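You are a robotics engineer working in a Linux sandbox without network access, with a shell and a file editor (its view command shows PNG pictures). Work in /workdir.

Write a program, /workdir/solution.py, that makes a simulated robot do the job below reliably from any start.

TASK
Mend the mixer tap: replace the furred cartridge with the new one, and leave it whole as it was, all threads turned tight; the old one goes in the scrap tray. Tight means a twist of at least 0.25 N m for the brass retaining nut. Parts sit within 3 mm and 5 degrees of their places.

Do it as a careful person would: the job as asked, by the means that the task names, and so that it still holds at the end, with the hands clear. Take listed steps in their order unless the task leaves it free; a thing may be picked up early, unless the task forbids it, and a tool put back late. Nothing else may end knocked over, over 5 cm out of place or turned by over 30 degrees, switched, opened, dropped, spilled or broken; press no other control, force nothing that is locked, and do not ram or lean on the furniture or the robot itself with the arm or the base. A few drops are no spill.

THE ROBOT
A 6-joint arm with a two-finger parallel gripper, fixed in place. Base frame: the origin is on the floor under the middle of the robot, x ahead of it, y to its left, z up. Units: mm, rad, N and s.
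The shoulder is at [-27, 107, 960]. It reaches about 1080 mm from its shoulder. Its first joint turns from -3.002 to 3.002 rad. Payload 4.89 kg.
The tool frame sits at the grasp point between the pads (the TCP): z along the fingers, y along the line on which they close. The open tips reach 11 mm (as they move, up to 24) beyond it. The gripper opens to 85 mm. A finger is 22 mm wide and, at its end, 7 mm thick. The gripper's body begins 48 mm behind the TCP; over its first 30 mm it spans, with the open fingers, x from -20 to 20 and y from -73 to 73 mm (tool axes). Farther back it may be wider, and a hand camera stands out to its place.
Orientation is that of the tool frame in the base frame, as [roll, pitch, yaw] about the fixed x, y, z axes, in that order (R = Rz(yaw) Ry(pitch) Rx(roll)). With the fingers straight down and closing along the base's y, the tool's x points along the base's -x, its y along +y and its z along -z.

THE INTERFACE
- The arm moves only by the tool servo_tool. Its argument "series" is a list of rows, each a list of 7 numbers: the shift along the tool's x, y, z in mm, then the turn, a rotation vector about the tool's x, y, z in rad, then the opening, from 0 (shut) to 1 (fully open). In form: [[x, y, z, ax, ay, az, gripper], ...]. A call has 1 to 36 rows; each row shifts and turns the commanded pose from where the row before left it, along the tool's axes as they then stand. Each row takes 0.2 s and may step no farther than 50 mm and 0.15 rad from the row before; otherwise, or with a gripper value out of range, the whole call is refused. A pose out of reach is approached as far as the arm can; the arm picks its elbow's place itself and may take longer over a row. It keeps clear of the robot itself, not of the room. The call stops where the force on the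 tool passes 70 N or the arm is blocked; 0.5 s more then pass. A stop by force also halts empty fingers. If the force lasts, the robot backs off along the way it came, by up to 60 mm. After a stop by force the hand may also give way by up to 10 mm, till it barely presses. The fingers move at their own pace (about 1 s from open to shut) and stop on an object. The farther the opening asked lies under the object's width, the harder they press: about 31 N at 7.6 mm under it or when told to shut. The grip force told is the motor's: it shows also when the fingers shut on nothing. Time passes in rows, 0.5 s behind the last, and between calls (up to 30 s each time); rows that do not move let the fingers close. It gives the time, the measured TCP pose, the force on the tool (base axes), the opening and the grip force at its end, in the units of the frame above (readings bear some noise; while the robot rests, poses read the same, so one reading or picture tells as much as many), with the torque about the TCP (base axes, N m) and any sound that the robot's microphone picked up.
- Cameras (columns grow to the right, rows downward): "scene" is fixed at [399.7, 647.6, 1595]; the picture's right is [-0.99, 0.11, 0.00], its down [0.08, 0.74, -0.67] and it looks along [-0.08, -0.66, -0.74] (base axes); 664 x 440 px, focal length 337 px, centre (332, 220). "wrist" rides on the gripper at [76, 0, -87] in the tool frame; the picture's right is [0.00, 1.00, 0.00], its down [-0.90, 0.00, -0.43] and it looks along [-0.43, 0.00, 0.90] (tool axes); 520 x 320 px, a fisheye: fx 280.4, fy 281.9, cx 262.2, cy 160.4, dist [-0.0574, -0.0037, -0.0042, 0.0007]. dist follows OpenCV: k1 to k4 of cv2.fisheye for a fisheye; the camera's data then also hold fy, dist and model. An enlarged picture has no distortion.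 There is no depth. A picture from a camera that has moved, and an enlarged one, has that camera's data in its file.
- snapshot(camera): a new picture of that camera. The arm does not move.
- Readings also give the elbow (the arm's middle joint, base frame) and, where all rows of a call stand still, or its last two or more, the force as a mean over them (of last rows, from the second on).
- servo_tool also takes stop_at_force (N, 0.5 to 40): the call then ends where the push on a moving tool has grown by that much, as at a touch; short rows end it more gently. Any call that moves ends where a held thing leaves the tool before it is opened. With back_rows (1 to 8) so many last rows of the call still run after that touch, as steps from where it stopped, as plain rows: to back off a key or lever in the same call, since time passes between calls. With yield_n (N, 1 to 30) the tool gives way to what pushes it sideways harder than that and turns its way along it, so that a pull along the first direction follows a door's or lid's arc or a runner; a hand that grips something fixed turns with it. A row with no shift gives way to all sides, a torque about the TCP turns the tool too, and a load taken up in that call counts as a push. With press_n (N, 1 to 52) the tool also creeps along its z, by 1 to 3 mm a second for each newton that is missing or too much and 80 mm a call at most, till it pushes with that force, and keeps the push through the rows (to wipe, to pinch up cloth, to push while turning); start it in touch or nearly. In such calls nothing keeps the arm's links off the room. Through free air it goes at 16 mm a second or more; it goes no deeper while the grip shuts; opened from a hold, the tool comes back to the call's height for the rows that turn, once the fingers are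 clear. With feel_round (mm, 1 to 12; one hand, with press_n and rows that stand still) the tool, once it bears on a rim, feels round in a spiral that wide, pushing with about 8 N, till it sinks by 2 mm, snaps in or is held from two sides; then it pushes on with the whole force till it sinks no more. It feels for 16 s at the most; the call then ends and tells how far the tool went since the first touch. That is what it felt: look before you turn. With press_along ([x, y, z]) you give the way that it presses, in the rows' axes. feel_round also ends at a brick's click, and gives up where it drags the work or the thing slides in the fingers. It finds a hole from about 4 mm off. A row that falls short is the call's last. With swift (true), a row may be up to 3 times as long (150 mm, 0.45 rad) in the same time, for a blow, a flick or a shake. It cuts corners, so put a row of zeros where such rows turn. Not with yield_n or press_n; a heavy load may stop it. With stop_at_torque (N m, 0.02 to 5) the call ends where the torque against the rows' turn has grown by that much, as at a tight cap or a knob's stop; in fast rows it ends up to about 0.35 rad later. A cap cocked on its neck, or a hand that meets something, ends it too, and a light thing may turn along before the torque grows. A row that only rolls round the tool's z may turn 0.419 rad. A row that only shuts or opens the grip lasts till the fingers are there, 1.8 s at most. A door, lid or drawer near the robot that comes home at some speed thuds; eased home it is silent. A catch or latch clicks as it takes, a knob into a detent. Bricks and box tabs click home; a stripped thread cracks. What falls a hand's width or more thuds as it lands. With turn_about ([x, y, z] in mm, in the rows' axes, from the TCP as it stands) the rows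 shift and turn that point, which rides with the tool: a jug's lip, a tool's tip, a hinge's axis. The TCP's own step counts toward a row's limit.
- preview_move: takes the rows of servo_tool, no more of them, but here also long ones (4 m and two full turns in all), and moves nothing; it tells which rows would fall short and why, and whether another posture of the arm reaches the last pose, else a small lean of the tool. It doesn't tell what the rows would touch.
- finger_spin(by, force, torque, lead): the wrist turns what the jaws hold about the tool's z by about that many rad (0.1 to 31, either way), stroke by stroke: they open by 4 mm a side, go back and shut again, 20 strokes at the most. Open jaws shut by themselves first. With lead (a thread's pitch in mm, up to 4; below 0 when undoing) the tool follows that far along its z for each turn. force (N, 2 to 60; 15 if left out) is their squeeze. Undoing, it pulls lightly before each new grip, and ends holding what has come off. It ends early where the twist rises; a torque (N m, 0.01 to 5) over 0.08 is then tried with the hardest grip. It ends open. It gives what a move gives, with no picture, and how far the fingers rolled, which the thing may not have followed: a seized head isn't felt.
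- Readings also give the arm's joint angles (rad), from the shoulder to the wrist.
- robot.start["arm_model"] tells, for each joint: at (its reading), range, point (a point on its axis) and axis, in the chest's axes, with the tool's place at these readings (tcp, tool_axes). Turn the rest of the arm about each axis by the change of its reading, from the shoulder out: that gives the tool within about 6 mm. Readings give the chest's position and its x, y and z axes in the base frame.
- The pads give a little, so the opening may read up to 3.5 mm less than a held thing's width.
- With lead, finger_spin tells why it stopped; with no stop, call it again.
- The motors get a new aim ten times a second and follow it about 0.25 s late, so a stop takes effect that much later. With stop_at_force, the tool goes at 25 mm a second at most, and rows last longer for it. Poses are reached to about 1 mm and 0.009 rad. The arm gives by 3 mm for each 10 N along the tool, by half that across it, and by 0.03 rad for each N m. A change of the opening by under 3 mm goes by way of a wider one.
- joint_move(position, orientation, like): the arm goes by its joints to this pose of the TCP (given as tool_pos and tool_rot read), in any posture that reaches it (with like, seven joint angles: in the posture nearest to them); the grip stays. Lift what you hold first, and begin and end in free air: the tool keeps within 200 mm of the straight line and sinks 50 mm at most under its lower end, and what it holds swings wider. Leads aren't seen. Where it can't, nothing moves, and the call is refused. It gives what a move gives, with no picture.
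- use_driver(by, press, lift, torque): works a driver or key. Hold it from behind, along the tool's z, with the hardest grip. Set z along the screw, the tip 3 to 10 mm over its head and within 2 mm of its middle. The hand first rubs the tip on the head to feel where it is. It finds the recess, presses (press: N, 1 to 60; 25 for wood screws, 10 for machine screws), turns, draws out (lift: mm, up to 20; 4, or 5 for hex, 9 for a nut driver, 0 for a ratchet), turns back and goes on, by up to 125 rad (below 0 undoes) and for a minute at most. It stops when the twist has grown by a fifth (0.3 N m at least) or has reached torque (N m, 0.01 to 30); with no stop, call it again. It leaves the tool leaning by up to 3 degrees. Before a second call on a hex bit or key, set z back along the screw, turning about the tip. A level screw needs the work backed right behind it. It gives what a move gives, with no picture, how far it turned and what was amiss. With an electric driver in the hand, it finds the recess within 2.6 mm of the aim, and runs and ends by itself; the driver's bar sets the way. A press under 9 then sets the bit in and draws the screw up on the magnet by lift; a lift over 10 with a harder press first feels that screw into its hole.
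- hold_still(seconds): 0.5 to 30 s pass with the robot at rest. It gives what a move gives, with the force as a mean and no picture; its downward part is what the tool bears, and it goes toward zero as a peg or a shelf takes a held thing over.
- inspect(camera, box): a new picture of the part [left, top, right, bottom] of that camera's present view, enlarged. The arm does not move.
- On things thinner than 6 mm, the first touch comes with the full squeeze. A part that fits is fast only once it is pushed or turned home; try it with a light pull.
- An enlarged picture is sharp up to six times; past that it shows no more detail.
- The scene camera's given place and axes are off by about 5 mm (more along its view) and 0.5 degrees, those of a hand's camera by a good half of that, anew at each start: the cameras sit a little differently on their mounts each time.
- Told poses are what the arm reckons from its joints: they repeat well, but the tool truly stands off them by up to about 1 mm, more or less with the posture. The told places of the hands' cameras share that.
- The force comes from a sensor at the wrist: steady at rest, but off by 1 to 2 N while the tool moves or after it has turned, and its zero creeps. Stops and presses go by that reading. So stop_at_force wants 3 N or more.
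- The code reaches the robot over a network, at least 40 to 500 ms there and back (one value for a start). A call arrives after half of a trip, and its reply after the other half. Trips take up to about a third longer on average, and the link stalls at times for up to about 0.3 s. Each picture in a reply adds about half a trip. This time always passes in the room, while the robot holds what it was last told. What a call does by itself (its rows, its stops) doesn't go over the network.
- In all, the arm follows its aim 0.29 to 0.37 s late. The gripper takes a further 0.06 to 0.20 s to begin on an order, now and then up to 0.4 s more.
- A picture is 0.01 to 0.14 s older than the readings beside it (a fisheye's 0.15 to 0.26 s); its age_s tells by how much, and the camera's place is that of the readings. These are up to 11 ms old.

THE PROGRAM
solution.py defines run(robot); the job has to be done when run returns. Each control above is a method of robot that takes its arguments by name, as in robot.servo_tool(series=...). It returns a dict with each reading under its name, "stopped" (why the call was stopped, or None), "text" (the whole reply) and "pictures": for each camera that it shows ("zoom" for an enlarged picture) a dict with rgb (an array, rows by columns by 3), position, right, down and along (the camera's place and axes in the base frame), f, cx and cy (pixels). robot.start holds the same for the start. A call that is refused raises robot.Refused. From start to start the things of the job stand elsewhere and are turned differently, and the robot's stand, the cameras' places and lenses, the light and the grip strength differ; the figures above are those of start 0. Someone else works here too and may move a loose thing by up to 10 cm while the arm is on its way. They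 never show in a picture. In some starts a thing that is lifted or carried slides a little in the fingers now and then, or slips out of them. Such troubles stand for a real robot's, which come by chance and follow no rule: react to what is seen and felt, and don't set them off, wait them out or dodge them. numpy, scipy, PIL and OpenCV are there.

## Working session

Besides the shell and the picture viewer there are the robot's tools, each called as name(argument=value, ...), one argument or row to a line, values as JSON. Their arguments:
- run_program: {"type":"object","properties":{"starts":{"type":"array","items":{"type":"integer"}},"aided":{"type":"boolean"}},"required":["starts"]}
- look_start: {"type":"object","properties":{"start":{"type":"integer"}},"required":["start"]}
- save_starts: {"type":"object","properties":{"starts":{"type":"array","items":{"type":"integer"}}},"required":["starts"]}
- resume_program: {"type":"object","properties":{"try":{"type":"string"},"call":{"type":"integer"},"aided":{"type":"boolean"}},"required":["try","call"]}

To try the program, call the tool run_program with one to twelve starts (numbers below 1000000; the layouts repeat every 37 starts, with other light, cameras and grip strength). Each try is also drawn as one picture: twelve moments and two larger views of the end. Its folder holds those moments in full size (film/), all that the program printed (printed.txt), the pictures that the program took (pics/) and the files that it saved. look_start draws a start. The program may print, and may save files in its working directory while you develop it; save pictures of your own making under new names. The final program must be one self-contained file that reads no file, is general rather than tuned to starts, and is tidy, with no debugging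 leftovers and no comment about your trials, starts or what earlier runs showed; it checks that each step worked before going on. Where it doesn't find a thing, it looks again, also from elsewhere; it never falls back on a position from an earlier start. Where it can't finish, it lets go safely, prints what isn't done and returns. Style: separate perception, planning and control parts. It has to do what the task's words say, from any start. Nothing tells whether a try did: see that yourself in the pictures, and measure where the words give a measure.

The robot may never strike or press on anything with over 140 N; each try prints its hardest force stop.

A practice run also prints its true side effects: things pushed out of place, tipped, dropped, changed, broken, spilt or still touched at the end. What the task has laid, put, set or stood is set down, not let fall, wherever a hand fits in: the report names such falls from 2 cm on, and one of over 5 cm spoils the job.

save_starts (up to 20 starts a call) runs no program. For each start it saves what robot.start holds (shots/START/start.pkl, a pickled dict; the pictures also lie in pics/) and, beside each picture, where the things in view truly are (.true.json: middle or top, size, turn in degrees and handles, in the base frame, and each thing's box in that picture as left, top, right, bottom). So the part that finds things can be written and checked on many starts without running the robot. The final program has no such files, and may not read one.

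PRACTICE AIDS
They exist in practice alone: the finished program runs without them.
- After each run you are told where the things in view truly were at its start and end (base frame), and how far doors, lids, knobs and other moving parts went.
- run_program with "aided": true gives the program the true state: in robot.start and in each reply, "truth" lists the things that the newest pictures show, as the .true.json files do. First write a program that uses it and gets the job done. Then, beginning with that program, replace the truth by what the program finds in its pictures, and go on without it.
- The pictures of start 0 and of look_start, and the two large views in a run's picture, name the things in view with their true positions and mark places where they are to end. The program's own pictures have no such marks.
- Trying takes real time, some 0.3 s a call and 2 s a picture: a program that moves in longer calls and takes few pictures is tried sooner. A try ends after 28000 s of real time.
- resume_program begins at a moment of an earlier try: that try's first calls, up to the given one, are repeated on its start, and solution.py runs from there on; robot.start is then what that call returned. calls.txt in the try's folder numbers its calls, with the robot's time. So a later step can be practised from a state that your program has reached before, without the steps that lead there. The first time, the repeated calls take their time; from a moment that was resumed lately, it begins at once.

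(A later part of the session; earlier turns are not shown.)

```bash
cd /workdir/dev; cat src/20_shapes.py src/30_view.py
```

```text
# ======================================================================================================
# Shapes: surface meshes for seeing, simple solids for keeping clear
# ======================================================================================================

SEGMENTS = 48
CREASE = np.cos(20 * DEG)


def loop(radius, z, sides=None, corner=0.0):
    """A level outline: a circle, or a polygon whose flats touch that circle."""
    angle = np.arange(SEGMENTS) * 2 * np.pi / SEGMENTS
    if sides:
        radius = radius / np.cos(wrap(angle - corner - np.pi / sides, 2 * np.pi / sides))
    return np.c_[radius * np.cos(angle), radius * np.sin(angle), np.full(SEGMENTS, float(z))]


def lathe(*profile):
    return [loop(radius, z) for radius, z in profile]


def block(xs, ys, zs, pose=np.eye(4)):
    outline = np.array([(xs[0], ys[0]), (xs[1], ys[0]), (xs[1], ys[1]), (xs[0], ys[1])], float)
    middle = np.tile(outline.mean(0), (4, 1))
    levels = ((middle, zs[0]), (outline, zs[0]), (outline, zs[1]), (middle, zs[1]))
    return [apply(pose, np.c_[points, np.full(4, z)]) for points, z in levels]


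def bar(start, end, half_width, half_height, bevel, pose):
    """A bar with bevelled edges that runs along the x axis of the pose."""
    def section(x, y, z, b):
        outline = ((y, b - z), (y, z - b), (y - b, z), (b - y, z), (-y, z - b), (-y, b - z), (b - y, -z), (y - b, -z))
        return apply(pose, np.c_[np.full(8, x), outline])
    return [section(start, half_width, half_height, bevel), section(end - bevel, half_width, half_height, bevel),
            section(end, half_width - bevel, half_height - bevel, 0.05), section(end, 0, 0, 0)]


def rounded_outline(half_x, half_y, radius, z):
    points = []
    for quarter, (sx, sy) in enumerate(((1, 1), (-1, 1), (-1, -1), (1, -1))):
        for angle in (quarter + np.linspace(0, 1, 7)) * np.pi / 2:
            points.append((sx * (half_x - radius) + radius * np.cos(angle),
                           sy * (half_y - radius) + radius * np.sin(angle), z))
    return np.array(points)


class Mesh:
    """Surfaces skinned over rows of outlines, each row running from below, round the outside, to above."""

    def __init__(self, *skins):
        self.skins = skins
        ends, sides, triangles = [], [], []
        for skin in skins:
            grid = np.array(skin)
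            onward = np.roll(grid, -1, axis=1)
            normals = unit(np.cross(onward[1:] - grid[:-1], grid[1:] - onward[:-1]))
            ends += [np.stack([grid[1:-1], onward[1:-1]], 2), np.stack([grid[:-1], grid[1:]], 2)]
            sides += [np.stack([normals[:-1], normals[1:]], 2), np.stack([normals, np.roll(normals, 1, 1)], 2)]
            triangles += [np.stack([grid[:-1], onward[:-1], onward[1:]], 2),
                          np.stack([grid[:-1], onward[1:], grid[1:]], 2)]
        self.ends, self.sides = (np.concatenate([a.reshape(-1, 2, 3) for a in b]) for b in (ends, sides))
        self.sharp = (self.sides[:, 0] * self.sides[:, 1]).sum(1) < CREASE
        self.triangles = np.concatenate([a.reshape(-1, 3, 3) for a in triangles])
        self.corners = np.unique(self.triangles.reshape(-1, 3).round(3), axis=0)
        self.middle = (self.corners.min(0) + self.corners.max(0)) / 2
        self.radius = length(self.corners - self.middle).max()

    @classmethod
    def joined(cls, placed):
        return cls(*[apply(pose, skin) for mesh, pose in placed for skin in mesh.skins])

    def hides(self, pose, eye, points):
        """Which of the points this mesh covers, seen from the eye."""
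        hidden = np.zeros(len(points), bool)
        rays = points - eye
        near = np.flatnonzero(length(np.cross(unit(rays), apply(pose, self.middle) - eye)) < self.radius)
        if len(near):
            a, b, c = np.moveaxis(apply(pose, self.triangles) - eye, 1, 0)
            normals = np.cross([b, c, a], [c, a, b])
            volumes = (a * normals[0]).sum(1)
            facing = volumes < -1e-3
            normals = (normals[:, facing] / volumes[facing, None]).astype(np.float32)
            for batch in np.array_split(near, len(near) // 300 + 1):
                shares = normals @ rays[batch].T.astype(np.float32)
                hidden[batch] = ((shares.min(0) > -1e-4) & (shares.sum(0) > 1.006)).any(0)
        return hidden

    def edges(self, pose, eye, spacing=2.5):
        """Points on the creases and contours that the eye sees, their directions and the length of each."""
        facing = ((apply(inverse(pose), eye) - self.ends.mean(1))[:, None] * self.sides).sum(2) > 0
        ends = apply(pose, self.ends[(facing[:, 0] != facing[:, 1]) | (self.sharp & facing.any(1))])
        spans = ends[:, 1] - ends[:, 0]
        counts = np.maximum(1, np.round(length(spans) / spacing)).astype(int)
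        owner = np.repeat(np.arange(len(ends)), counts)
        along = np.concatenate([(np.arange(n) + 0.5) / n for n in counts])
        points = ends[owner, 0] + spans[owner] * along[:, None]
        seen = ~self.hides(pose, eye, points)
        return points[seen], unit(spans)[owner][seen], (length(spans) / counts)[owner][seen]

    def lowest(self, pose):
        return apply(pose, self.corners)[:, 2].min()


# ======================================================================================================
# Perception
# ======================================================================================================

class View:
    """One picture with its camera. `mount` corrects the told camera pose; `screens` hide what is behind them."""

    def __init__(self, picture, mount=np.eye(4), screens=()):
        self.rgb = picture['rgb']
        self.told = shift(*picture['position'])
        axes = np.c_[picture['right'], picture['down'], picture['along']]
        self.told[:3, :3] = Rotation.from_matrix(axes).as_matrix()
        self.focal = np.array([picture['f'], picture.get('fy', picture['f'])], float)
        self.centre = np.array([picture['cx'], picture['cy']], float) - 0.5
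        self.fisheye = picture['dist'] if picture.get('model') == 'fisheye' else None
        self.size = np.array(self.rgb.shape[1::-1])
        self.mount = mount
        self.screens = list(screens)
        self.log = np.log(cv2.GaussianBlur(self.rgb.astype(np.float32), (0, 0), 0.8) + 14)

    @property
    def pose(self):
        return self.told @ self.mount

    @property
    def eye(self):
        return place(self.pose)

    def _bent(self, angle):
        return angle * (1 + sum(k * angle ** (2 * n + 2) for n, k in enumerate(self.fisheye)))

    def project(self, points):
        local = apply(inverse(self.pose), points)
        if self.fisheye is None:
            flat = local[..., :2] / np.maximum(local[..., 2:], 1e-3)
        else:
            angle = np.minimum(np.arctan2(length(local[..., :2]), local[..., 2]), 1.5)
            flat = unit(local[..., :2]) * self._bent(angle)[..., None]
        return flat * self.focal + self.centre

    def rays(self, pixels):
        flat = (np.asarray(pixels, float) - self.centre) / self.focal
        if self.fisheye is not None:
            table = np.linspace(0, 1.5, 300)
            flat = unit(flat) * np.tan(np.interp(length(flat), self._bent(table), table))[..., None]
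        return unit(np.concatenate([flat, np.ones_like(flat[..., :1])], -1)) @ self.pose[:3, :3].T

    def on_level(self, pixels, z):
        rays = self.rays(pixels)
        return self.eye + rays * (z - self.eye[2]) / np.minimum(rays[..., 2:], -1e-3)

    def inside(self, pixels, margin=3):
        return ((pixels >= margin) & (pixels < self.size - 1 - margin)).all(-1)

    def pixels_per_mm(self, point):
        return self.focal[0] / length(point - self.eye)

    def shows(self, points, screens=()):
        seen = self.inside(self.project(points))
        for mesh, pose in [*self.screens, *screens]:
            seen &= ~mesh.hides(pose, self.eye, points)
        return seen


def sample(image, pixels):
    """The image's values at these pixels, whatever the shape of their array."""
    pixels = np.asarray(pixels, np.float32)
    if not pixels.size:
        return np.zeros(pixels.shape[:-1] + image.shape[2:], np.float32)
    grid = pixels.reshape(len(pixels), -1, 2)
    values = cv2.remap(image, grid, None, cv2.INTER_LINEAR, borderMode=cv2.BORDER_REPLICATE)
    return values.reshape(pixels.shape[:-1] + image.shape[2:])


# ---- Fitting a mesh to the edges in pictures

FAINT_EDGE = 0.022
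FREE = (15, 15, 15, 0.3, 0.3, 0.3)
UPRIGHT = (15, 15, 15, 0.002, 0.002, 0.3)
SLIDING = (15, 15, 0.3, 0.002, 0.002, 0.3)


@dataclass
class Fit:
    pose: np.ndarray
    quality: float
    seen: float

    @property
    def evidence(self):
        """Millimetres of edge found beyond what clutter would give."""
        return (self.quality - 0.3) * self.seen


class Outline:
    """The edges that a mesh in a pose would show in a view."""

    def __init__(self, view, mesh, pose, screens=(), spacing=2.5):
        points, directions, lengths = mesh.edges(pose, view.eye, spacing)
        seen = view.shows(points, screens)
        points, directions = points[seen], directions[seen]
        self.view = view
        self.local = apply(inverse(pose), points)
        self.scale = view.pixels_per_mm(apply(pose, mesh.middle))
        self.tangents = unit(view.project(points + 0.2 * directions) - view.project(points))
        self.normals = self.tangents[:, ::-1] * (1, -1)
        self.lengths = lengths[seen] * length(np.cross(directions, unit(points - view.eye)))

    def pixels(self, pose):
        return self.view.project(apply(pose, self.local))

    def edge_profile(self, pose, reach):
        """Across each point: offsets in pixels, how clearly an edge runs along there (0 to 1), and its slope."""
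        across = np.arange(-reach - 1, reach + 2)
        patch = sample(self.view.log, self.pixels(pose)[:, None, None]
                       + self.normals[:, None, None] * across[:, None, None]
                       + self.tangents[:, None, None] * np.arange(-3, 4)[:, None])
        slope = (((patch[:, 2:] - patch[:, :-2]).mean(2) / 2) ** 2).sum(-1)
        skew = (((patch[:, 1:-1, 4:] - patch[:, 1:-1, :3]).mean(2) / 4) ** 2).sum(-1)
        return across[1:-1], slope / (slope + 8 * skew + FAINT_EDGE ** 2), np.sqrt(slope)

    def nearest_edges(self, pose, spread):
        """For each point the offset of the likeliest edge, in pixels, and its worth (0 to 1)."""
        spread = max(spread * self.scale, 0.9)
        across, clear, slope = self.edge_profile(pose, int(2.5 * spread) + 2)
        before, here, after = slope[:, :-2], slope[:, 1:-1], slope[:, 2:]
        offsets = across[1:-1] + np.clip((after - before) / (2 * np.maximum(2 * here - before - after, 1e-6)), -1, 1)
        worth = clear[:, 1:-1] * (here >= before) * (here >= after) * np.exp(-0.5 * (offsets / spread) ** 2)
        best = np.arange(len(worth)), worth.argmax(1)
        return offsets[best], worth[best]


def judge(views, mesh, pose, screens=(), spread=0.6):
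    outlines = [Outline(view, mesh, pose, screens) for view in views]
    seen = sum(o.lengths.sum() for o in outlines)
    found = sum(o.lengths @ o.nearest_edges(pose, spread)[1] for o in outlines)
    return Fit(pose, found / max(seen, 40), seen)


def refine(views, mesh, pose, slack=SLIDING, axes=np.eye(4), screens=(), spread=2.0):
    """Draw the mesh onto the nearest edges. `slack` is how far it may shift and turn along the given axes."""
    pivot = moved_to(axes, apply(pose, mesh.middle))
    held = inverse(pivot) @ pose
    slack = np.array(slack, float)
    nudges = np.diag([0.1, 0.1, 0.1, 0.002, 0.002, 0.002])

    def posed(change):
        return pivot @ shift(*change[:3]) @ turn(*change[3:]) @ held

    change = np.zeros(6)
    for width in np.geomspace(spread, 0.4, 4):
        outlines = [Outline(view, mesh, posed(change), screens) for view in views]
        for _ in range(4):
            stiffness, pull = np.diag(slack ** -2), -change / slack ** 2
            now, nudged = posed(change), [posed(change + nudge) for nudge in nudges]
            for o in outlines:
                offsets, worth = o.nearest_edges(now, width)
                pixels = o.pixels(now)
                rates = np.array([((o.pixels(p) - pixels) * o.normals).sum(1) for p in nudged]).T / np.diag(nudges)
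                weights = worth * o.lengths / (4 * (width * o.scale) ** 2)
                stiffness = stiffness + rates.T * weights @ rates
                pull = pull + rates.T * weights @ offsets
            change += np.linalg.solve(stiffness, pull)
    return judge(views, mesh, posed(change), screens)


class EdgeMap:
    """A small copy of a view that tells, for eight directions, where edges run."""

    def __init__(self, view, point):
        self.shrink = min(1.0, 1.1 / view.pixels_per_mm(point))
        small = cv2.resize(view.log, None, fx=self.shrink, fy=self.shrink, interpolation=cv2.INTER_AREA)
        dx, dy = (cv2.Scharr(small, cv2.CV_32F, *order) / 32 for order in ((1, 0), (0, 1)))
        total = (dx ** 2 + dy ** 2).sum(-1)
        self.layers = []
        for angle in np.arange(8) * np.pi / 8:
            slope = ((dx * float(np.cos(angle)) + dy * float(np.sin(angle))) ** 2).sum(-1)
            clear = slope / (slope + 6 * (total - slope) + (2 * FAINT_EDGE) ** 2)
            self.layers.append(cv2.GaussianBlur(clear, (0, 0), 0.7) - 0.5 * cv2.blur(clear, (13, 13)))

    def best_shift(self, outline, pose, reach):
        """Slide the outline over the picture by up to `reach` mm: the best score and its shift in pixels."""
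        span = int(reach * outline.scale * self.shrink) + 1
        layers = [np.pad(layer, span + 1) for layer in self.layers]
        cells = np.round((outline.pixels(pose) + 0.5) * self.shrink - 0.5).astype(int) + 1
        kinds = np.round(np.arctan2(outline.normals[:, 1], outline.normals[:, 0]) * 8 / np.pi).astype(int) % 8
        score = np.zeros((2 * span + 1,) * 2, np.float32)
        for (x, y), kind, weight in zip(cells, kinds, outline.lengths):
            score += float(weight) * layers[kind][y:y + 2 * span + 1, x:x + 2 * span + 1]
        _, best, _, cell = cv2.minMaxLoc(score)
        return best - 0.12 * outline.lengths.sum(), (np.array(cell) - span) / self.shrink


def search(views, mesh, guesses, reach, slack=SLIDING, axes=np.eye(4), screens=(), keep=4):
    """Slide each guessed pose level by up to `reach` mm, refine the likeliest, and give the fits, best first."""
    view = views[0]
    edges = EdgeMap(view, apply(guesses[0], mesh.middle))
    scored = []
    for pose in guesses:
        score, offset = edges.best_shift(Outline(view, mesh, pose, screens, spacing=3.5), pose, reach)
        middle = apply(pose, mesh.middle)
        scored.append((score, shift(*view.on_level(view.project(middle) + offset, middle[2]) - middle) @ pose))
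    scored.sort(key=lambda entry: -entry[0])
    fits = [refine(views, mesh, pose, slack, axes, screens) for _, pose in scored[:keep]]
    return sorted(fits, key=lambda fit: -fit.evidence)
```

```bash
cd /workdir/dev; cat src/35_scene.py src/38_parts_seen.py
```

```text
# ---- Colours

TINTS = {'red': ((1, -1, 0), 0.5), 'blue': ((-1, 0, 1), 0.27), 'brass': ((0, 1, -1), 0.52)}


def tint_strength(log, tint):
    return log @ np.array(TINTS[tint][0], np.float32)


def tinted(log, tint):
    return tint_strength(log, tint) > TINTS[tint][1]


def colour_agrees(view, part, pose, screens):
    """Whether the surface of a part in this pose shows the part's colour."""
    radii, heights = (part.width / 2 - 1, part.width / 2 - 3), np.linspace(*part.band, 4)
    points = apply(pose, np.concatenate([loop(r, z)[::3] for r in radii for z in heights]))
    colours = sample(view.log, view.project(points[view.shows(points, screens)]))
    if len(colours) < 10:
        return False
    return tinted(colours, part.tint).mean() > 0.25 if part.tint else tinted(colours, 'blue').mean() < 0.25


def pixel_grid(view):
    return np.dstack(np.meshgrid(*(np.arange(n) for n in view.size)))


def silhouettes(view, placed):
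    """A mask of the pixels that these placed meshes cover, roughly."""
    mask = np.zeros(view.rgb.shape[:2], np.uint8)
    for mesh, pose in placed:
        for skin in mesh.skins:
            pixels = view.project(apply(pose, np.concatenate(skin)))
            cv2.fillConvexPoly(mask, cv2.convexHull(pixels.astype(np.int32)), 1)
    return cv2.dilate(mask, np.ones((7, 7))) > 0


def changed(view, earlier, level):
    """A mask of what differs from an earlier view that was taken from about the same place."""
    before = sample(earlier.log, earlier.project(view.on_level(pixel_grid(view), level)))
    before = before + np.median(view.log - before, axis=(0, 1))
    near = np.ones((3, 3))
    return np.maximum(view.log - cv2.dilate(before, near), cv2.erode(before, near) - view.log).max(-1) > 0.13


def patches(views, masks, level):
    """Where the masks' patches lie on a level; those that are large and that several views agree on come first."""
    found = []
    for view, mask in zip(views, masks):
        mask = cv2.morphologyEx(mask.astype(np.uint8), cv2.MORPH_CLOSE, np.ones((5, 5)))
        _, _, stats, centres = cv2.connectedComponentsWithStats(mask)
        found += [(view.on_level(centre, level), np.sqrt(area))
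                  for centre, area in zip(centres[1:], stats[1:, cv2.CC_STAT_AREA]) if area >= 12]
    while found:
        points, weights = (np.array(column) for column in zip(*found))
        near = length(points[:, None] - points) < 35
        group = near[np.argmax(near @ weights)]
        yield np.average(points[group], axis=0, weights=weights[group])
        found = list(itertools.compress(found, ~group))


# ---- The board, the leaflet and the tray

def plan_grid(frame, xs, ys, cell):
    x, y = np.meshgrid(np.arange(*xs, cell), np.arange(*ys, cell))
    return apply(frame, np.dstack([x, y, np.zeros_like(x)]))


def from_above(views, points, measure, screens=()):
    """The sum over the views of a colour measure at a grid of points."""
    return sum(view.shows(points.reshape(-1, 3), screens).reshape(points.shape[:2])
               * measure(sample(view.log, view.project(points))) for view in views).astype(np.float32)


def best_match(plan, pattern, radius, cell, angles):
    """Where, and turned how, a pattern (a function of x and y) matches a plan view best: score, cell and angle."""
    steps = np.arange(-(radius // cell), radius // cell + 1) * cell
    x, y = np.meshgrid(steps, steps)
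    matches = []
    for angle in angles:
        kernel = pattern(x * np.cos(angle) + y * np.sin(angle), y * np.cos(angle) - x * np.sin(angle))
        scores = cv2.filter2D(plan, -1, kernel / np.abs(kernel).sum(), borderType=cv2.BORDER_CONSTANT)
        _, score, _, (column, row) = cv2.minMaxLoc(scores)
        matches.append((score, (row, column), angle))
    return max(matches)


def find_board(views, levels):
    """The likeliest pose of the green board on the wood, as the frame of a tap whose spout faces the robot."""
    half_x, half_y = np.ptp(BOARD[0]) / 2, np.ptp(BOARD[1]) / 2

    def pattern(x, y):
        outside = np.maximum(abs(x) - half_x, abs(y) - half_y)
        return np.clip(-outside / 5, -1, 1) * (outside < 40) * ((abs(y) > PLATE[1][1]) | (outside > -20))

    def green(log):
        return np.clip(log[..., 1] - np.maximum(log[..., 0], log[..., 2] - 0.1), -0.15, 0.15)

    matches = []
    for level in levels:
        points = plan_grid(shift(z=level), (100, 1300), (-1000, 1000), 10)
        score, cell, angle = best_match(from_above(views, points, green), pattern, 340, 10, np.arange(0, 180, 3) * DEG)
        matches.append((score, tuple(points[cell]), angle))
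    _, middle, angle = max(matches)
    to_robot = np.arctan2(-middle[1], -middle[0])
    return shift(*middle) @ turn(z=to_robot + wrap(angle - to_robot, np.pi)) @ shift(x=-np.mean(BOARD[0]))


def find_leaflet(views, board, screens):
    """The pose of the front foot of the pale leaflet that stands behind the board, or None."""
    def pattern(x, y):
        return np.clip(-x / 4, -1, 1) * (abs(x) < 28) * (abs(y) < LEAFLET[1][1])

    table = board @ shift(z=BOARD[2][0])
    beside = apply(table, [(x, y, 0) for x in range(-70, 120, 10) for y in (-300, 290)])
    wood = np.median([tint_strength(sample(view.log, view.project(beside)), 'blue') for view in views])
    points = plan_grid(table, (-420, BOARD[0][0] - 8), (-600, 600), 4)
    plan = from_above(views, points, lambda log: np.clip((tint_strength(log, 'blue') - wood - 0.2) * 10, -1, 1), screens)
    score, cell, angle = best_match(plan, pattern, 220, 4, np.arange(-40, 41) * DEG)
    return moved_to(board @ turn(z=angle), points[cell]) if score > 0.5 else None


def find_tray(views, level, screens):
    masks = [tinted(view.log, 'red') for view in views]
    for point in itertools.islice(patches(views, masks, level + TRAY_MESH.middle[2]), 3):
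        poses = [shift(*point[:2], level) @ turn(z=angle) for angle in np.arange(0, 180, 5) * DEG]
        clearest = sorted(views, key=lambda view: -view.shows(apply(poses[0], TRAY_MESH.corners), screens).mean()
                          * view.pixels_per_mm(point))
        fit = search(clearest, TRAY_MESH, poses, 40, screens=screens)[0]
        if fit.quality > 0.4 and fit.seen > 250:
            return levelled(at_height(fit.pose, level))
    return None


# ---- Fine marks

def find_dots(view, lever, reach):
    """The pixels of the lever's red and blue dots, sought within `reach` mm of where they are expected."""
    cell = 0.2
    steps = np.arange(-20, 21) * cell
    radius = np.hypot(*np.meshgrid(steps, steps))
    dot, rim = radius < 2, (radius > 2.9) & (radius < 4)
    grids, plans, scores = [], [], []
    for tint, spot in LEVER_DOTS.items():
        grids.append(plan_grid(lever @ shift(*spot), (-reach - 4, reach + 4), (-reach - 4, reach + 4), cell))
        plans.append(tint_strength(sample(view.log, view.project(grids[-1])), tint))
        scores.append(cv2.filter2D(plans[-1], -1, dot / dot.sum() - rim / rim.sum())[20:-20, 20:-20])
    _, score, _, (column, row) = cv2.minMaxLoc(np.minimum(*scores))
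    if score < 0.12:
        return None
    window = np.s_[row:row + 41, column:column + 41]
    middles = []
    for grid, plan in zip(grids, plans):
        halfway = (np.median(plan[window][dot]) + np.median(plan[window][rim])) / 2
        middles.append(grid[window][(plan[window] > halfway) & (radius < 3.4)].mean(0))
    return view.project(middles)


def solve_mount(sightings, lever):
    """From views of the lever's dots: how the hand camera sits on its mount, the lever's pose, and the misfits."""
    def poses(x):
        return shift(*x[:3]) @ turn(*x[3:6] / 1000), lever @ shift(*x[6:9]) @ turn(z=x[9] / 100)

    def misfits(x):
        mount, pose = poses(x)
        dots = apply(pose, list(LEVER_DOTS.values()))
        for view, _ in sightings:
            view.mount = mount
        return np.array([(view.project(dots) - pixels) / view.pixels_per_mm(dots[0]) for view, pixels in sightings])

    usual = np.array([3, 3, 3, 6, 6, 6, 30, 30, 30, 5])
    x = least_squares(lambda x: np.r_[misfits(x).ravel() / 0.2, x / usual], np.zeros(10), loss='soft_l1').x
    return *poses(x), length(misfits(x)).max(1)


def align_teeth(view, pose):
    """The ring's pose, turned about its axis so that a tooth lies on its x axis."""
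    angles = np.arange(720) * np.pi / 360
    rim = np.array([np.c_[r * np.cos(angles), r * np.sin(angles), np.full(720, RING.band[1])] for r in (15.4, 15.8)])
    redness = tint_strength(sample(view.log, view.project(apply(pose, rim))), 'red').mean(0)
    return pose @ turn(z=np.angle(redness @ np.exp(1j * RING_TEETH * angles)) / RING_TEETH)


# ---- The tap and its parts

GOOD_FIT = 0.58
SEATED = (2, 2, 4, 0.05, 0.05, 0.2)
IN_FINGERS = (8, 1, 8, 0.02, 0.3, 0.3)


def convincing(part, fit):
    """The ring's teeth blur its outline, so less is asked of it."""
    return fit.quality > (0.7 if part is RING else 1) * GOOD_FIT


def well_seated(part, pose):
    """Whether a part with this pose in the tap's frame is in its place."""
    twist = 0 if part in (DOME, NUT) else abs(wrap(heading(pose), part.period))
    return length(place(pose) - part.seat * UP) < 1.8 and lean(pose) < 3.5 * DEG and twist < 3.5 * DEG


def spun(pose, period, step=7.5 * DEG):
    """The pose turned about its own axis through one period, the small turns first."""
    return [pose @ turn(z=angle) for angle in sorted(wrap(np.arange(0, period - 1e-6, step), period), key=abs)]


def rocked(mesh, pose, angles):
    """The pose leant by these angles in eight directions about the mesh's middle."""
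    middle = shift(*apply(pose, mesh.middle))
    return [middle @ turn(angle * np.cos(way), angle * np.sin(way)) @ inverse(middle) @ pose
            for angle in angles for way in np.arange(8) * np.pi / 4]


def resting(mesh, attitude, point):
    """The pose in which a mesh with this attitude rests on a level surface, its middle over the point."""
    attitude = moved_to(attitude, (0, 0, 0))
    return moved_to(attitude, point - np.r_[apply(attitude, mesh.middle)[:2], mesh.lowest(attitude)])


def ways_to_lie(part, point):
    attitudes = spun(np.eye(4), part.period)
    for fall in part.falls:
        attitudes += [spin @ fall for spin in spun(np.eye(4), part.period if fall is ON_HEAD else 2 * np.pi)]
    return [resting(part.mesh, attitude, point) for attitude in attitudes]


def best_of(view, part, fits, screens):
    fits = [fit for fit in fits if colour_agrees(view, part, fit.pose, screens)]
    if not fits:
        return Fit(np.eye(4), 0.0, 0.0)
    best = max(fits, key=lambda fit: fit.evidence)
    if part is RING:
        best.pose = align_teeth(view, best.pose)
    return best


def fit_standing(view, part, pose, screens):
    """A part that stands about where it is believed to."""
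    return best_of(view, part, search([view], part.mesh, spun(pose, part.period)[:5], 12, screens=screens, keep=2),
                   screens)


def fit_anyhow(views, part, rough_fits, screens):
    """Settle between rough fits with a second view, and allow for a part that leans on something."""
    fits = [refine(views, part.mesh, fit.pose, FREE, screens=screens, spread=3) for fit in rough_fits]
    for angles in ((12 * DEG, 24 * DEG), (6 * DEG,)):
        best = max(fits, key=lambda fit: fit.evidence).pose
        sight = unit(views[0].eye - apply(best, part.mesh.middle))
        guesses = [shift(*sight * nearer) @ pose for pose in [best, *rocked(part.mesh, best, angles)]
                   for nearer in (-6, 0, 6)]
        guesses.sort(key=lambda pose: -judge(views, part.mesh, pose, screens, spread=1.5).evidence)
        fits += [refine(views, part.mesh, pose, FREE, screens=screens) for pose in guesses[:3]]
    return best_of(views[0], part, fits, screens)


def fit_held(view, part, tool, in_hand):
    """A part between the fingers, which may have slid or swung there."""
    grip = tool @ shift(z=fingertips(part.width) - 5)
    guesses = [grip @ shift(z=slide) @ turn(y=swing * DEG) @ inverse(grip) @ pose
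               for pose in spun(tool @ in_hand, part.period)[:5]
               for swing in (0, 7, -7, 15, -15) for slide in (0, 4, -4)]
    return best_of(view, part, search([view], part.mesh, guesses, 10, IN_FINGERS, tool), ())


def fit_on_tap(view, part, seat, screens):
    """A part that sits on its seat or is stuck above it."""
    guesses = [pose @ shift(z=above) for pose in spun(seat, part.period)[:8]
               for above in np.arange(0, part.entry + 4, 3)]
    return best_of(view, part, search([view], part.mesh, guesses, 2, SEATED, screens=screens), ())


def fit_tap(views, mesh, pose, reach, turns=(0,), heights=(0,), slack=SLIDING, screens=()):
    guesses = [pose @ shift(z=z) @ turn(z=angle * DEG) for angle in turns for z in heights]
    return search(views, mesh, guesses, reach, slack, screens=screens, keep=2)[0]
```

```bash
cd /workdir/dev; cat src/40_planning.py
```

```text
# ======================================================================================================
# Planning
# ======================================================================================================

class World:
    """Where everything is believed to be."""

    def __init__(self):
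        self.board = self.tap = self.tray = self.leaflet = None
        self.fitted = {part: shift(z=part.seat) for part in (OLD, NUT, DOME, RING, LEVER)}   # in the tap's frame
        self.loose = {}
        self.held = self.in_hand = None
        self.bumps = []

    @property
    def level(self):
        return self.board[2, 3]

    def seat(self, part):
        return self.tap @ shift(z=part.seat)

    def tap_mesh(self, without=None):
        return Mesh.joined([(BODY_MESH, np.eye(4))]
                           + [(part.mesh, pose) for part, pose in self.fitted.items() if part is not without])

    def parts(self, without=None):
        poses = {**{part: self.tap @ pose for part, pose in self.fitted.items()}, **self.loose}
        return [(part, pose) for part, pose in poses.items() if part is not without]

    def meshes(self, without=None):
        fixed = ((BODY_MESH, self.tap), (TRAY_MESH, self.tray), (LEAFLET_MESH, self.leaflet))
        return ([(mesh, pose) for mesh, pose in fixed if pose is not None]
                + [(part.mesh, pose) for part, pose in self.parts(without)])

    def things(self, without=None):
        groups = [(BODY_SOLIDS, self.tap), (TRAY_SOLIDS, self.tray), ([box(*LEAFLET)], self.leaflet)]
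        groups += [([drum(30, (0, 40))], bump) for bump in self.bumps]
        return Obstacles(groups + [(part.solids, pose) for part, pose in self.parts(without)])

    def ground(self):
        table = box((-900, 900), (-1200, 1200), (BOARD[2][0] - 500, BOARD[2][0]))
        return Obstacles([([box(*BOARD), table], self.board)])

    def surface_under(self, point):
        """The point, dropped onto the tap's plate, the tray's floor, the board or the table."""
        for frame, (xs, ys, zs) in ((self.tap, PLATE), (self.tray, TRAY_BOTTOM), (self.board, BOARD)):
            if frame is not None:
                x, y, _ = apply(inverse(frame), point)
                if xs[0] < x < xs[1] and ys[0] < y < ys[1]:
                    return apply(frame, (x, y, zs[1]))
        return np.r_[point[:2], self.level + BOARD[2][0]]

    def inset(self, point):
        """How far the point lies inside the board's edge."""
        x, y, _ = apply(inverse(self.board), point)
        return min(x - BOARD[0][0], BOARD[0][1] - x, BOARD[1][1] - abs(y))

    def in_tray(self, part):
        local = apply(inverse(self.tray) @ self.loose[part], part.mesh.corners)
        return (abs(local[:, :2]) < (TRAY_BOTTOM[0][1], TRAY_BOTTOM[1][1])).all() and local[:, 2].min() < 8


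class Obstacles:
    def __init__(self, groups):
        solids = [(inverse(pose @ own), half, rounding)
                  for members, pose in groups if pose is not None for own, half, rounding in members]
        self.frames, self.halves, self.roundings = (np.array(column) for column in zip(*solids))

    def gap(self, balls):
        """The least distance from the solids to any of these balls (rows of x, y, z and radius)."""
        local = self.frames[:, :3, :3] @ balls[:, :3].T + self.frames[:, :3, 3:]
        x, y, z = np.moveaxis(abs(local) - self.halves[:, :, None], 1, 0)

        def corner(a, b):
            return np.hypot(np.maximum(a, 0), np.maximum(b, 0)) + np.minimum(np.maximum(a, b), 0)

        return (corner(corner(x, y) - self.roundings[:, None], z) - balls[:, 3]).min()


def as_balls(points):
    return np.c_[points, np.zeros(len(points))]


@functools.lru_cache(maxsize=None)
def hand_points(opening):
    grids = [np.meshgrid(*(np.linspace(*span, int(np.ptp(span) / 13) + 2) for span in spans))
             for spans in hand_boxes(opening) + HAND_FITTINGS]
    return np.concatenate([np.reshape(grid, (3, -1)).T for grid in grids])


class Posture:
    """The arm, elbow up, with its tool in a given pose."""

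    UPPER_ARM, FOREARM, OFFSET, WRIST, HAND = 425.0, 392.0, 134.0, 100.0, 242.0
    LONGEST, ROLL_LIMIT = 806.0, 2.95

    def __init__(self, shoulder, tool):
        self.shoulder, self.tool = shoulder, tool
        wrist = apply(tool, (0, 0, -self.HAND)) - shoulder
        self.swing = np.arctan2(wrist[1], wrist[0]) - np.arcsin(min(1.0, self.OFFSET / length(wrist[:2])))
        self.outward, self.sideways = turn(z=self.swing)[:3, :2].T
        back = unit(np.cross(self.sideways, tool[:3, 2]))
        self.roll = np.arctan2(-back @ tool[:3, 1], back @ tool[:3, 0])
        self.forearm_end = wrist + self.WRIST * back - self.OFFSET * self.sideways
        self.span = length(self.forearm_end)
        self.ahead = self.forearm_end @ self.outward

    @property
    def possible(self):
        return 250 < self.span < self.LONGEST + 0.1 and self.ahead > 60 and abs(self.roll) < self.ROLL_LIMIT

    @property
    def headroom(self):
        """How much higher the tool could go."""
        return np.sqrt(max(0.0, self.LONGEST ** 2 - self.ahead ** 2)) - self.forearm_end[2]

    def balls(self, opening):
        """The hand, the wrist and the forearm."""
        cosine = (self.span ** 2 + self.UPPER_ARM ** 2 - self.FOREARM ** 2) / (2 * self.span * self.UPPER_ARM)
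        rise = np.arctan2(self.forearm_end[2], self.ahead) + np.arccos(np.clip(cosine, -1, 1))
        elbow = self.shoulder + self.UPPER_ARM * (np.cos(rise) * self.outward + np.sin(rise) * UP)
        end = self.shoulder + self.forearm_end
        links = ([(*apply(self.tool, (0, 0, -back)), radius)
                  for back, radius in ((120, 42), (150, 44), (180, 48), (215, 56), (260, 56))]
                 + [(*end + self.sideways * aside, 62) for aside in (70, 145)]
                 + [(*point, 62) for point in np.linspace(end, elbow, 6)])
        return np.r_[as_balls(apply(self.tool, hand_points(round(opening)))), links]


@dataclass
class Grasp:
    in_part: np.ndarray   # the tool's pose in the part's frame
    width: float
    opening: float


def grasp_pose(width, around, swing, height, depth):
    """The tool in a part's frame: fingers closing across the axis at a height, their tips `depth` beyond it."""
    return shift(z=height) @ turn(z=around) @ turn(y=swing) @ FINGERS_DOWN @ shift(z=depth - fingertips(width))


def usual_grasp(part, around=0.0, spare=16):
    """From straight above, as the part is held to be fitted."""
    return Grasp(grasp_pose(part.width, around, 0, part.tips, 0), part.width, part.width + spare)


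def drawn_back(tool, distance=55):
    return tool @ shift(z=-distance)


CAMERA = np.array([76.0, 0.0, -87.0])
SIGHT = np.array([-np.sin(19 * DEG), 0.0, np.cos(19 * DEG)])
CRUISE = 90       # the least height over the board at which anything is moved sideways
MOST_LEAN = 61 * DEG


class Planner:
    def __init__(self, world, shoulder):
        self.world = world
        self.shoulder = shoulder

    def posture(self, tool):
        return Posture(self.shoulder, tool)

    def between(self, start, goal, step):
        """Poses on a straight way; the hand turns the way round that its wrist allows."""
        def split(tool):
            tilt = leaning(-tool[:3, 2])
            return np.r_[place(tool), rotation_vector(tilt), heading(inverse(tilt) @ tool)]

        first, last = self.posture(start), self.posture(goal)
        by_joints = (last.swing - last.roll) - (first.swing - first.roll)
        a, b = split(start), split(goal)
        b[6] = a[6] + by_joints + wrap(b[6] - a[6] - by_joints)
        count = int(max(length((b - a)[:3]) / step, (length((b - a)[3:6]) + abs(b[6] - a[6])) / 0.14)) + 1
        return [shift(*c[:3]) @ turn(*c[3:6]) @ turn(z=c[6]) @ FINGERS_DOWN for c in np.linspace(a, b, count + 1)]

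    def route(self, start, goal, opening, step):
        """The lowest clear way from above the start to above the goal."""
        world = self.world
        things, ground = world.things(), world.ground()
        load = apply(world.in_hand, world.held.mesh.ends.mean(1)[::3]) if world.held else np.zeros((0, 3))

        def clear(tool, margin, cruise):
            posture = self.posture(tool)
            balls = np.r_[posture.balls(opening), as_balls(apply(tool, load))]
            return (posture.possible and balls[balls[:, 3] == 0, 2].min() > world.level + cruise
                    and min(things.gap(balls), ground.gap(balls)) > margin)

        for margin, cruise in ((14, CRUISE), (8, 45), (4, 15)):
            for z in np.arange(min(start[2, 3], goal[2, 3]), max(start[2, 3], goal[2, 3], world.level + 350) + 1, 10):
                poses = self.between(*(at_height(end, max(z, end[2, 3])) for end in (start, goal)), step)
                poses = [shift(z=min(0, self.posture(pose).headroom)) @ pose for pose in poses]
                if all(clear(pose, margin, cruise) for pose in poses[-1:] + poses[:-1]):
                    return poses
        raise Setback('there is no clear way for the arm')

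    def viewpoint(self, point, azimuth, apart_from=None):
        """A pose from which the hand camera sees the point well, as near to the given side as can be."""
        things, ground, screens = self.world.things(), self.world.ground(), self.world.meshes()
        probes = point + loop(22, 5)[::6]
        options = []
        for distance, tilt, aside in itertools.product((240, 300, 380), (0, 15, 30, 45), range(-180, 180, 20)):
            tool = turn(z=azimuth + aside * DEG) @ turn(y=tilt * DEG) @ FINGERS_DOWN
            tool = moved_to(tool, point - apply(tool, CAMERA + distance * SIGHT))
            options.append((distance / 2 + 1.5 * tilt + abs(aside) / 2, tool))
        options.sort(key=lambda option: option[0])
        for may_hide in (0, 0.5, 1):
            for _, tool in options:
                posture, eye = self.posture(tool), apply(tool, CAMERA)
                if not posture.possible or apart_from is not None and unit(eye - point) @ unit(apart_from - point) > 0.9:
                    continue
                balls = posture.balls(FULL_OPENING)
                if things.gap(balls) > 16 and ground.gap(balls) > 40 and np.any(
                        [mesh.hides(pose, eye, probes) for mesh, pose in screens], 0).mean() <= may_hide:
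                    return tool
        return None

    def room(self, tool, grasp, things):
        """The gap to other things while the hand comes to this pose and closes; below 0 if it cannot."""
        ground = self.world.ground()
        gaps = []
        for back, opening in ((0, grasp.opening), (0, grasp.width), (25, grasp.opening), (55, grasp.opening)):
            posture = self.posture(drawn_back(tool, back))
            if not posture.possible:
                return -1
            balls = posture.balls(opening)
            gaps.append(things.gap(balls) - 1)
            if gaps[-1] < 0 or ground.gap(balls) < 1:
                return -1
        return min(gaps)

    def fitting_pose(self, part, in_hand, seat):
        """The tool's pose with the held part on its seat, the camera as near to the spout's side as can be."""
        tools = [pose @ inverse(in_hand) for pose in spun(seat, 2 * np.pi, part.period)]
        return min(tools, key=lambda tool: abs(wrap(heading(tool) - heading(seat))))

    def fitting_grasp(self, part):
        """The best usual grasp of a loose part, or None if it lies so that there is none."""
        pose = self.world.loose[part]
        if lean(pose) > 30 * DEG:
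            return None
        things = self.world.things(without=part)
        options = []
        for around, spare in itertools.product(np.arange(-180, 180, 60 if part is NUT else 15) * DEG, (16, 7)):
            grasp = usual_grasp(part, around, spare)
            tool = pose @ grasp.in_part
            fitting = self.fitting_pose(part, inverse(grasp.in_part), self.world.seat(part))
            if part is LEVER and abs(np.sin(around)) > 0.3 or not self.posture(fitting).possible:
                continue
            room = self.room(tool, grasp, things)
            if room >= 0:
                turned = abs(self.posture(tool).roll) + abs(wrap(heading(fitting) - heading(self.world.tap)))
                askew = abs(np.sin(around)) if part is LEVER else 0
                options.append((turned + 4 * askew - 0.3 * min(room, 15) - 0.3 * spare, grasp))
        return min(options, key=lambda option: option[0])[1] if options else None

    def other_grasps(self, part):
        """Grasps across the part's axis, from any side that the hand can lean to, with what each costs."""
        pose = self.world.loose[part]
        level_way = 0 if part is NUT else np.arctan2(pose[2, 1], pose[2, 0])
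        low, high = part.band
        heights = (high - 12, high - 18) if part in (OLD, NEW) else ((low + high) / 2, low + 2, high - 2)
        for around, swing in itertools.product(range(0, 360, 30 if part is NUT else 15), range(-180, 180, 15)):
            attitude = pose @ grasp_pose(0, level_way + around * DEG, swing * DEG, 0, 0)
            tilt, slope = lean(attitude @ FINGERS_DOWN), abs(attitude[2, 1])
            if tilt > MOST_LEAN or slope > 0.55:
                continue
            width = part.width / np.cos(30 * DEG) if part is NUT and around % 60 else part.width
            for (rank, height), depth, spare in itertools.product(enumerate(heights), (8, 3, 0), (16, 7)):
                grasp = Grasp(grasp_pose(width, level_way + around * DEG, swing * DEG, height, depth),
                              width, width + spare)
                yield tilt ** 2 + 2 * slope + 0.15 * rank - 0.04 * depth - 0.04 * spare, grasp

    @staticmethod
    def ways_to_put(part, pose, grasp):
        """Leans of the hand that bring the grasped part nearer to standing, with what each costs."""
        for tilt in np.arange(-60, 46, 15) * DEG:
            attitude = turn(y=tilt) @ FINGERS_DOWN @ inverse(grasp.in_part)
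            if lean(attitude) < part.rights + DEG:
                yield tilt ** 2 + 2 * lean(attitude), attitude
            elif lean(pose) > 125 * DEG and abs(lean(attitude) - np.pi / 2) < DEG:
                top = part.mesh.lowest(FINGERS_DOWN @ moved_to(attitude, (0, 0, 0)))
                if part is not LEVER or attitude[2, 0] > -0.2:
                    yield tilt ** 2 + 4 - 0.03 * top, attitude

    def regrasp(self, part):
        """A grasp of a part that lies badly, and the pose in which to put it down again."""
        pose = self.world.loose[part]
        things, itself = self.world.things(without=part), Obstacles([(part.solids, pose)])
        options = [(cost + more, grasp, attitude) for cost, grasp in self.other_grasps(part)
                   for more, attitude in self.ways_to_put(part, pose, grasp)]
        options.sort(key=lambda option: option[0])
        tries = 0
        for _, grasp, attitude in options:
            tool = pose @ grasp.in_part
            put = resting(part.mesh, attitude, np.zeros(3)) @ grasp.in_part
            if (apply(put, hand_points(round(grasp.width)))[:, 2].min() < 1
                    or itself.gap(as_balls(apply(tool, hand_points(round(grasp.width + 5))))) < 0.5
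                    or self.room(tool, grasp, things) < 0):
                continue
            goal = self.parking(part, attitude, grasp)
            if goal is not None:
                return grasp, goal
            tries += 1
            if tries == 12:
                break
        raise Setback(f'the {part.name} lies where the hand cannot get at it')

    def free_spots(self, part, radius, near):
        """Places on the board with room for something of this radius, the best first."""
        world = self.world
        things = world.things(without=part)
        options = []
        for x, y in itertools.product(*(np.arange(low + 30, high - 29, 10) for low, high in BOARD[:2])):
            point = apply(world.board, (x, y, 0))
            room = things.gap(np.array([[*point + 8 * UP, radius]]))
            rim = world.inset(point) - radius
            span = self.posture(shift(*point + 130 * UP) @ FINGERS_DOWN).span
            if room > 10:
                options.append((0.12 * length((point - near)[:2]) - min(room, 38) - 0.4 * min(rim, 35)
                                + 0.4 * max(0, span - 760), point))
        spots = []
        for _, point in sorted(options, key=lambda option: option[0]):
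            if all(length(point - other) > 18 for other in spots):
                spots.append(point)
        return spots

    def parking(self, part, attitude, grasp):
        """A pose on the board, with this lean, in which the grasped part can be put down; None if there is none."""
        world = self.world
        things = world.things(without=part)
        rolls = lean(attitude) > 60 * DEG
        radius = part.mesh.radius + 15 if rolls else part.width / 2
        near = place(world.loose.get(part, world.tap))
        facing = heading(world.tap) - heading(attitude @ grasp.in_part)
        spots = self.free_spots(part, radius, near)[:30] or self.free_spots(part, part.width / 2, near)[:30]
        for margin, asides in ((12, (0,)), (12, range(-180, 180, 20)), (3, range(-180, 180, 20))):
            for point, aside in itertools.product(spots, sorted(asides, key=abs)):
                pose = turn(z=facing + aside * DEG) @ moved_to(attitude, (0, 0, 0))
                pose = moved_to(pose, point - UP * part.mesh.lowest(pose))
                tool = pose @ grasp.in_part
                if (self.posture(tool).headroom > 60 and self.room(tool, grasp, things) > margin
                        and things.gap(as_balls(apply(pose, part.mesh.ends.mean(1)))) > margin + 5):
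                    return pose
        return None

    def tray_pose(self, part, grasp):
        """The pose in which the grasped part is stood in the tray, away from where the tray overhangs the board."""
        world = self.world
        things = world.things(without=part)
        facing = heading(world.tap) - heading(grasp.in_part)
        points = apply(world.tray, list(itertools.product((0, 12, -12, 22, -22), (0, 12, -12), [TRAY_FLOOR])))
        points = sorted(points, key=lambda point: length(point - points[0]) - 2 * min(world.inset(point), 25))
        for margin, point, aside in itertools.product((8, 2), points, sorted(range(-180, 180, 20), key=abs)):
            pose = shift(*point) @ turn(z=facing + aside * DEG)
            if self.room(pose @ grasp.in_part, grasp, things) > margin:
                return pose
        return None
```

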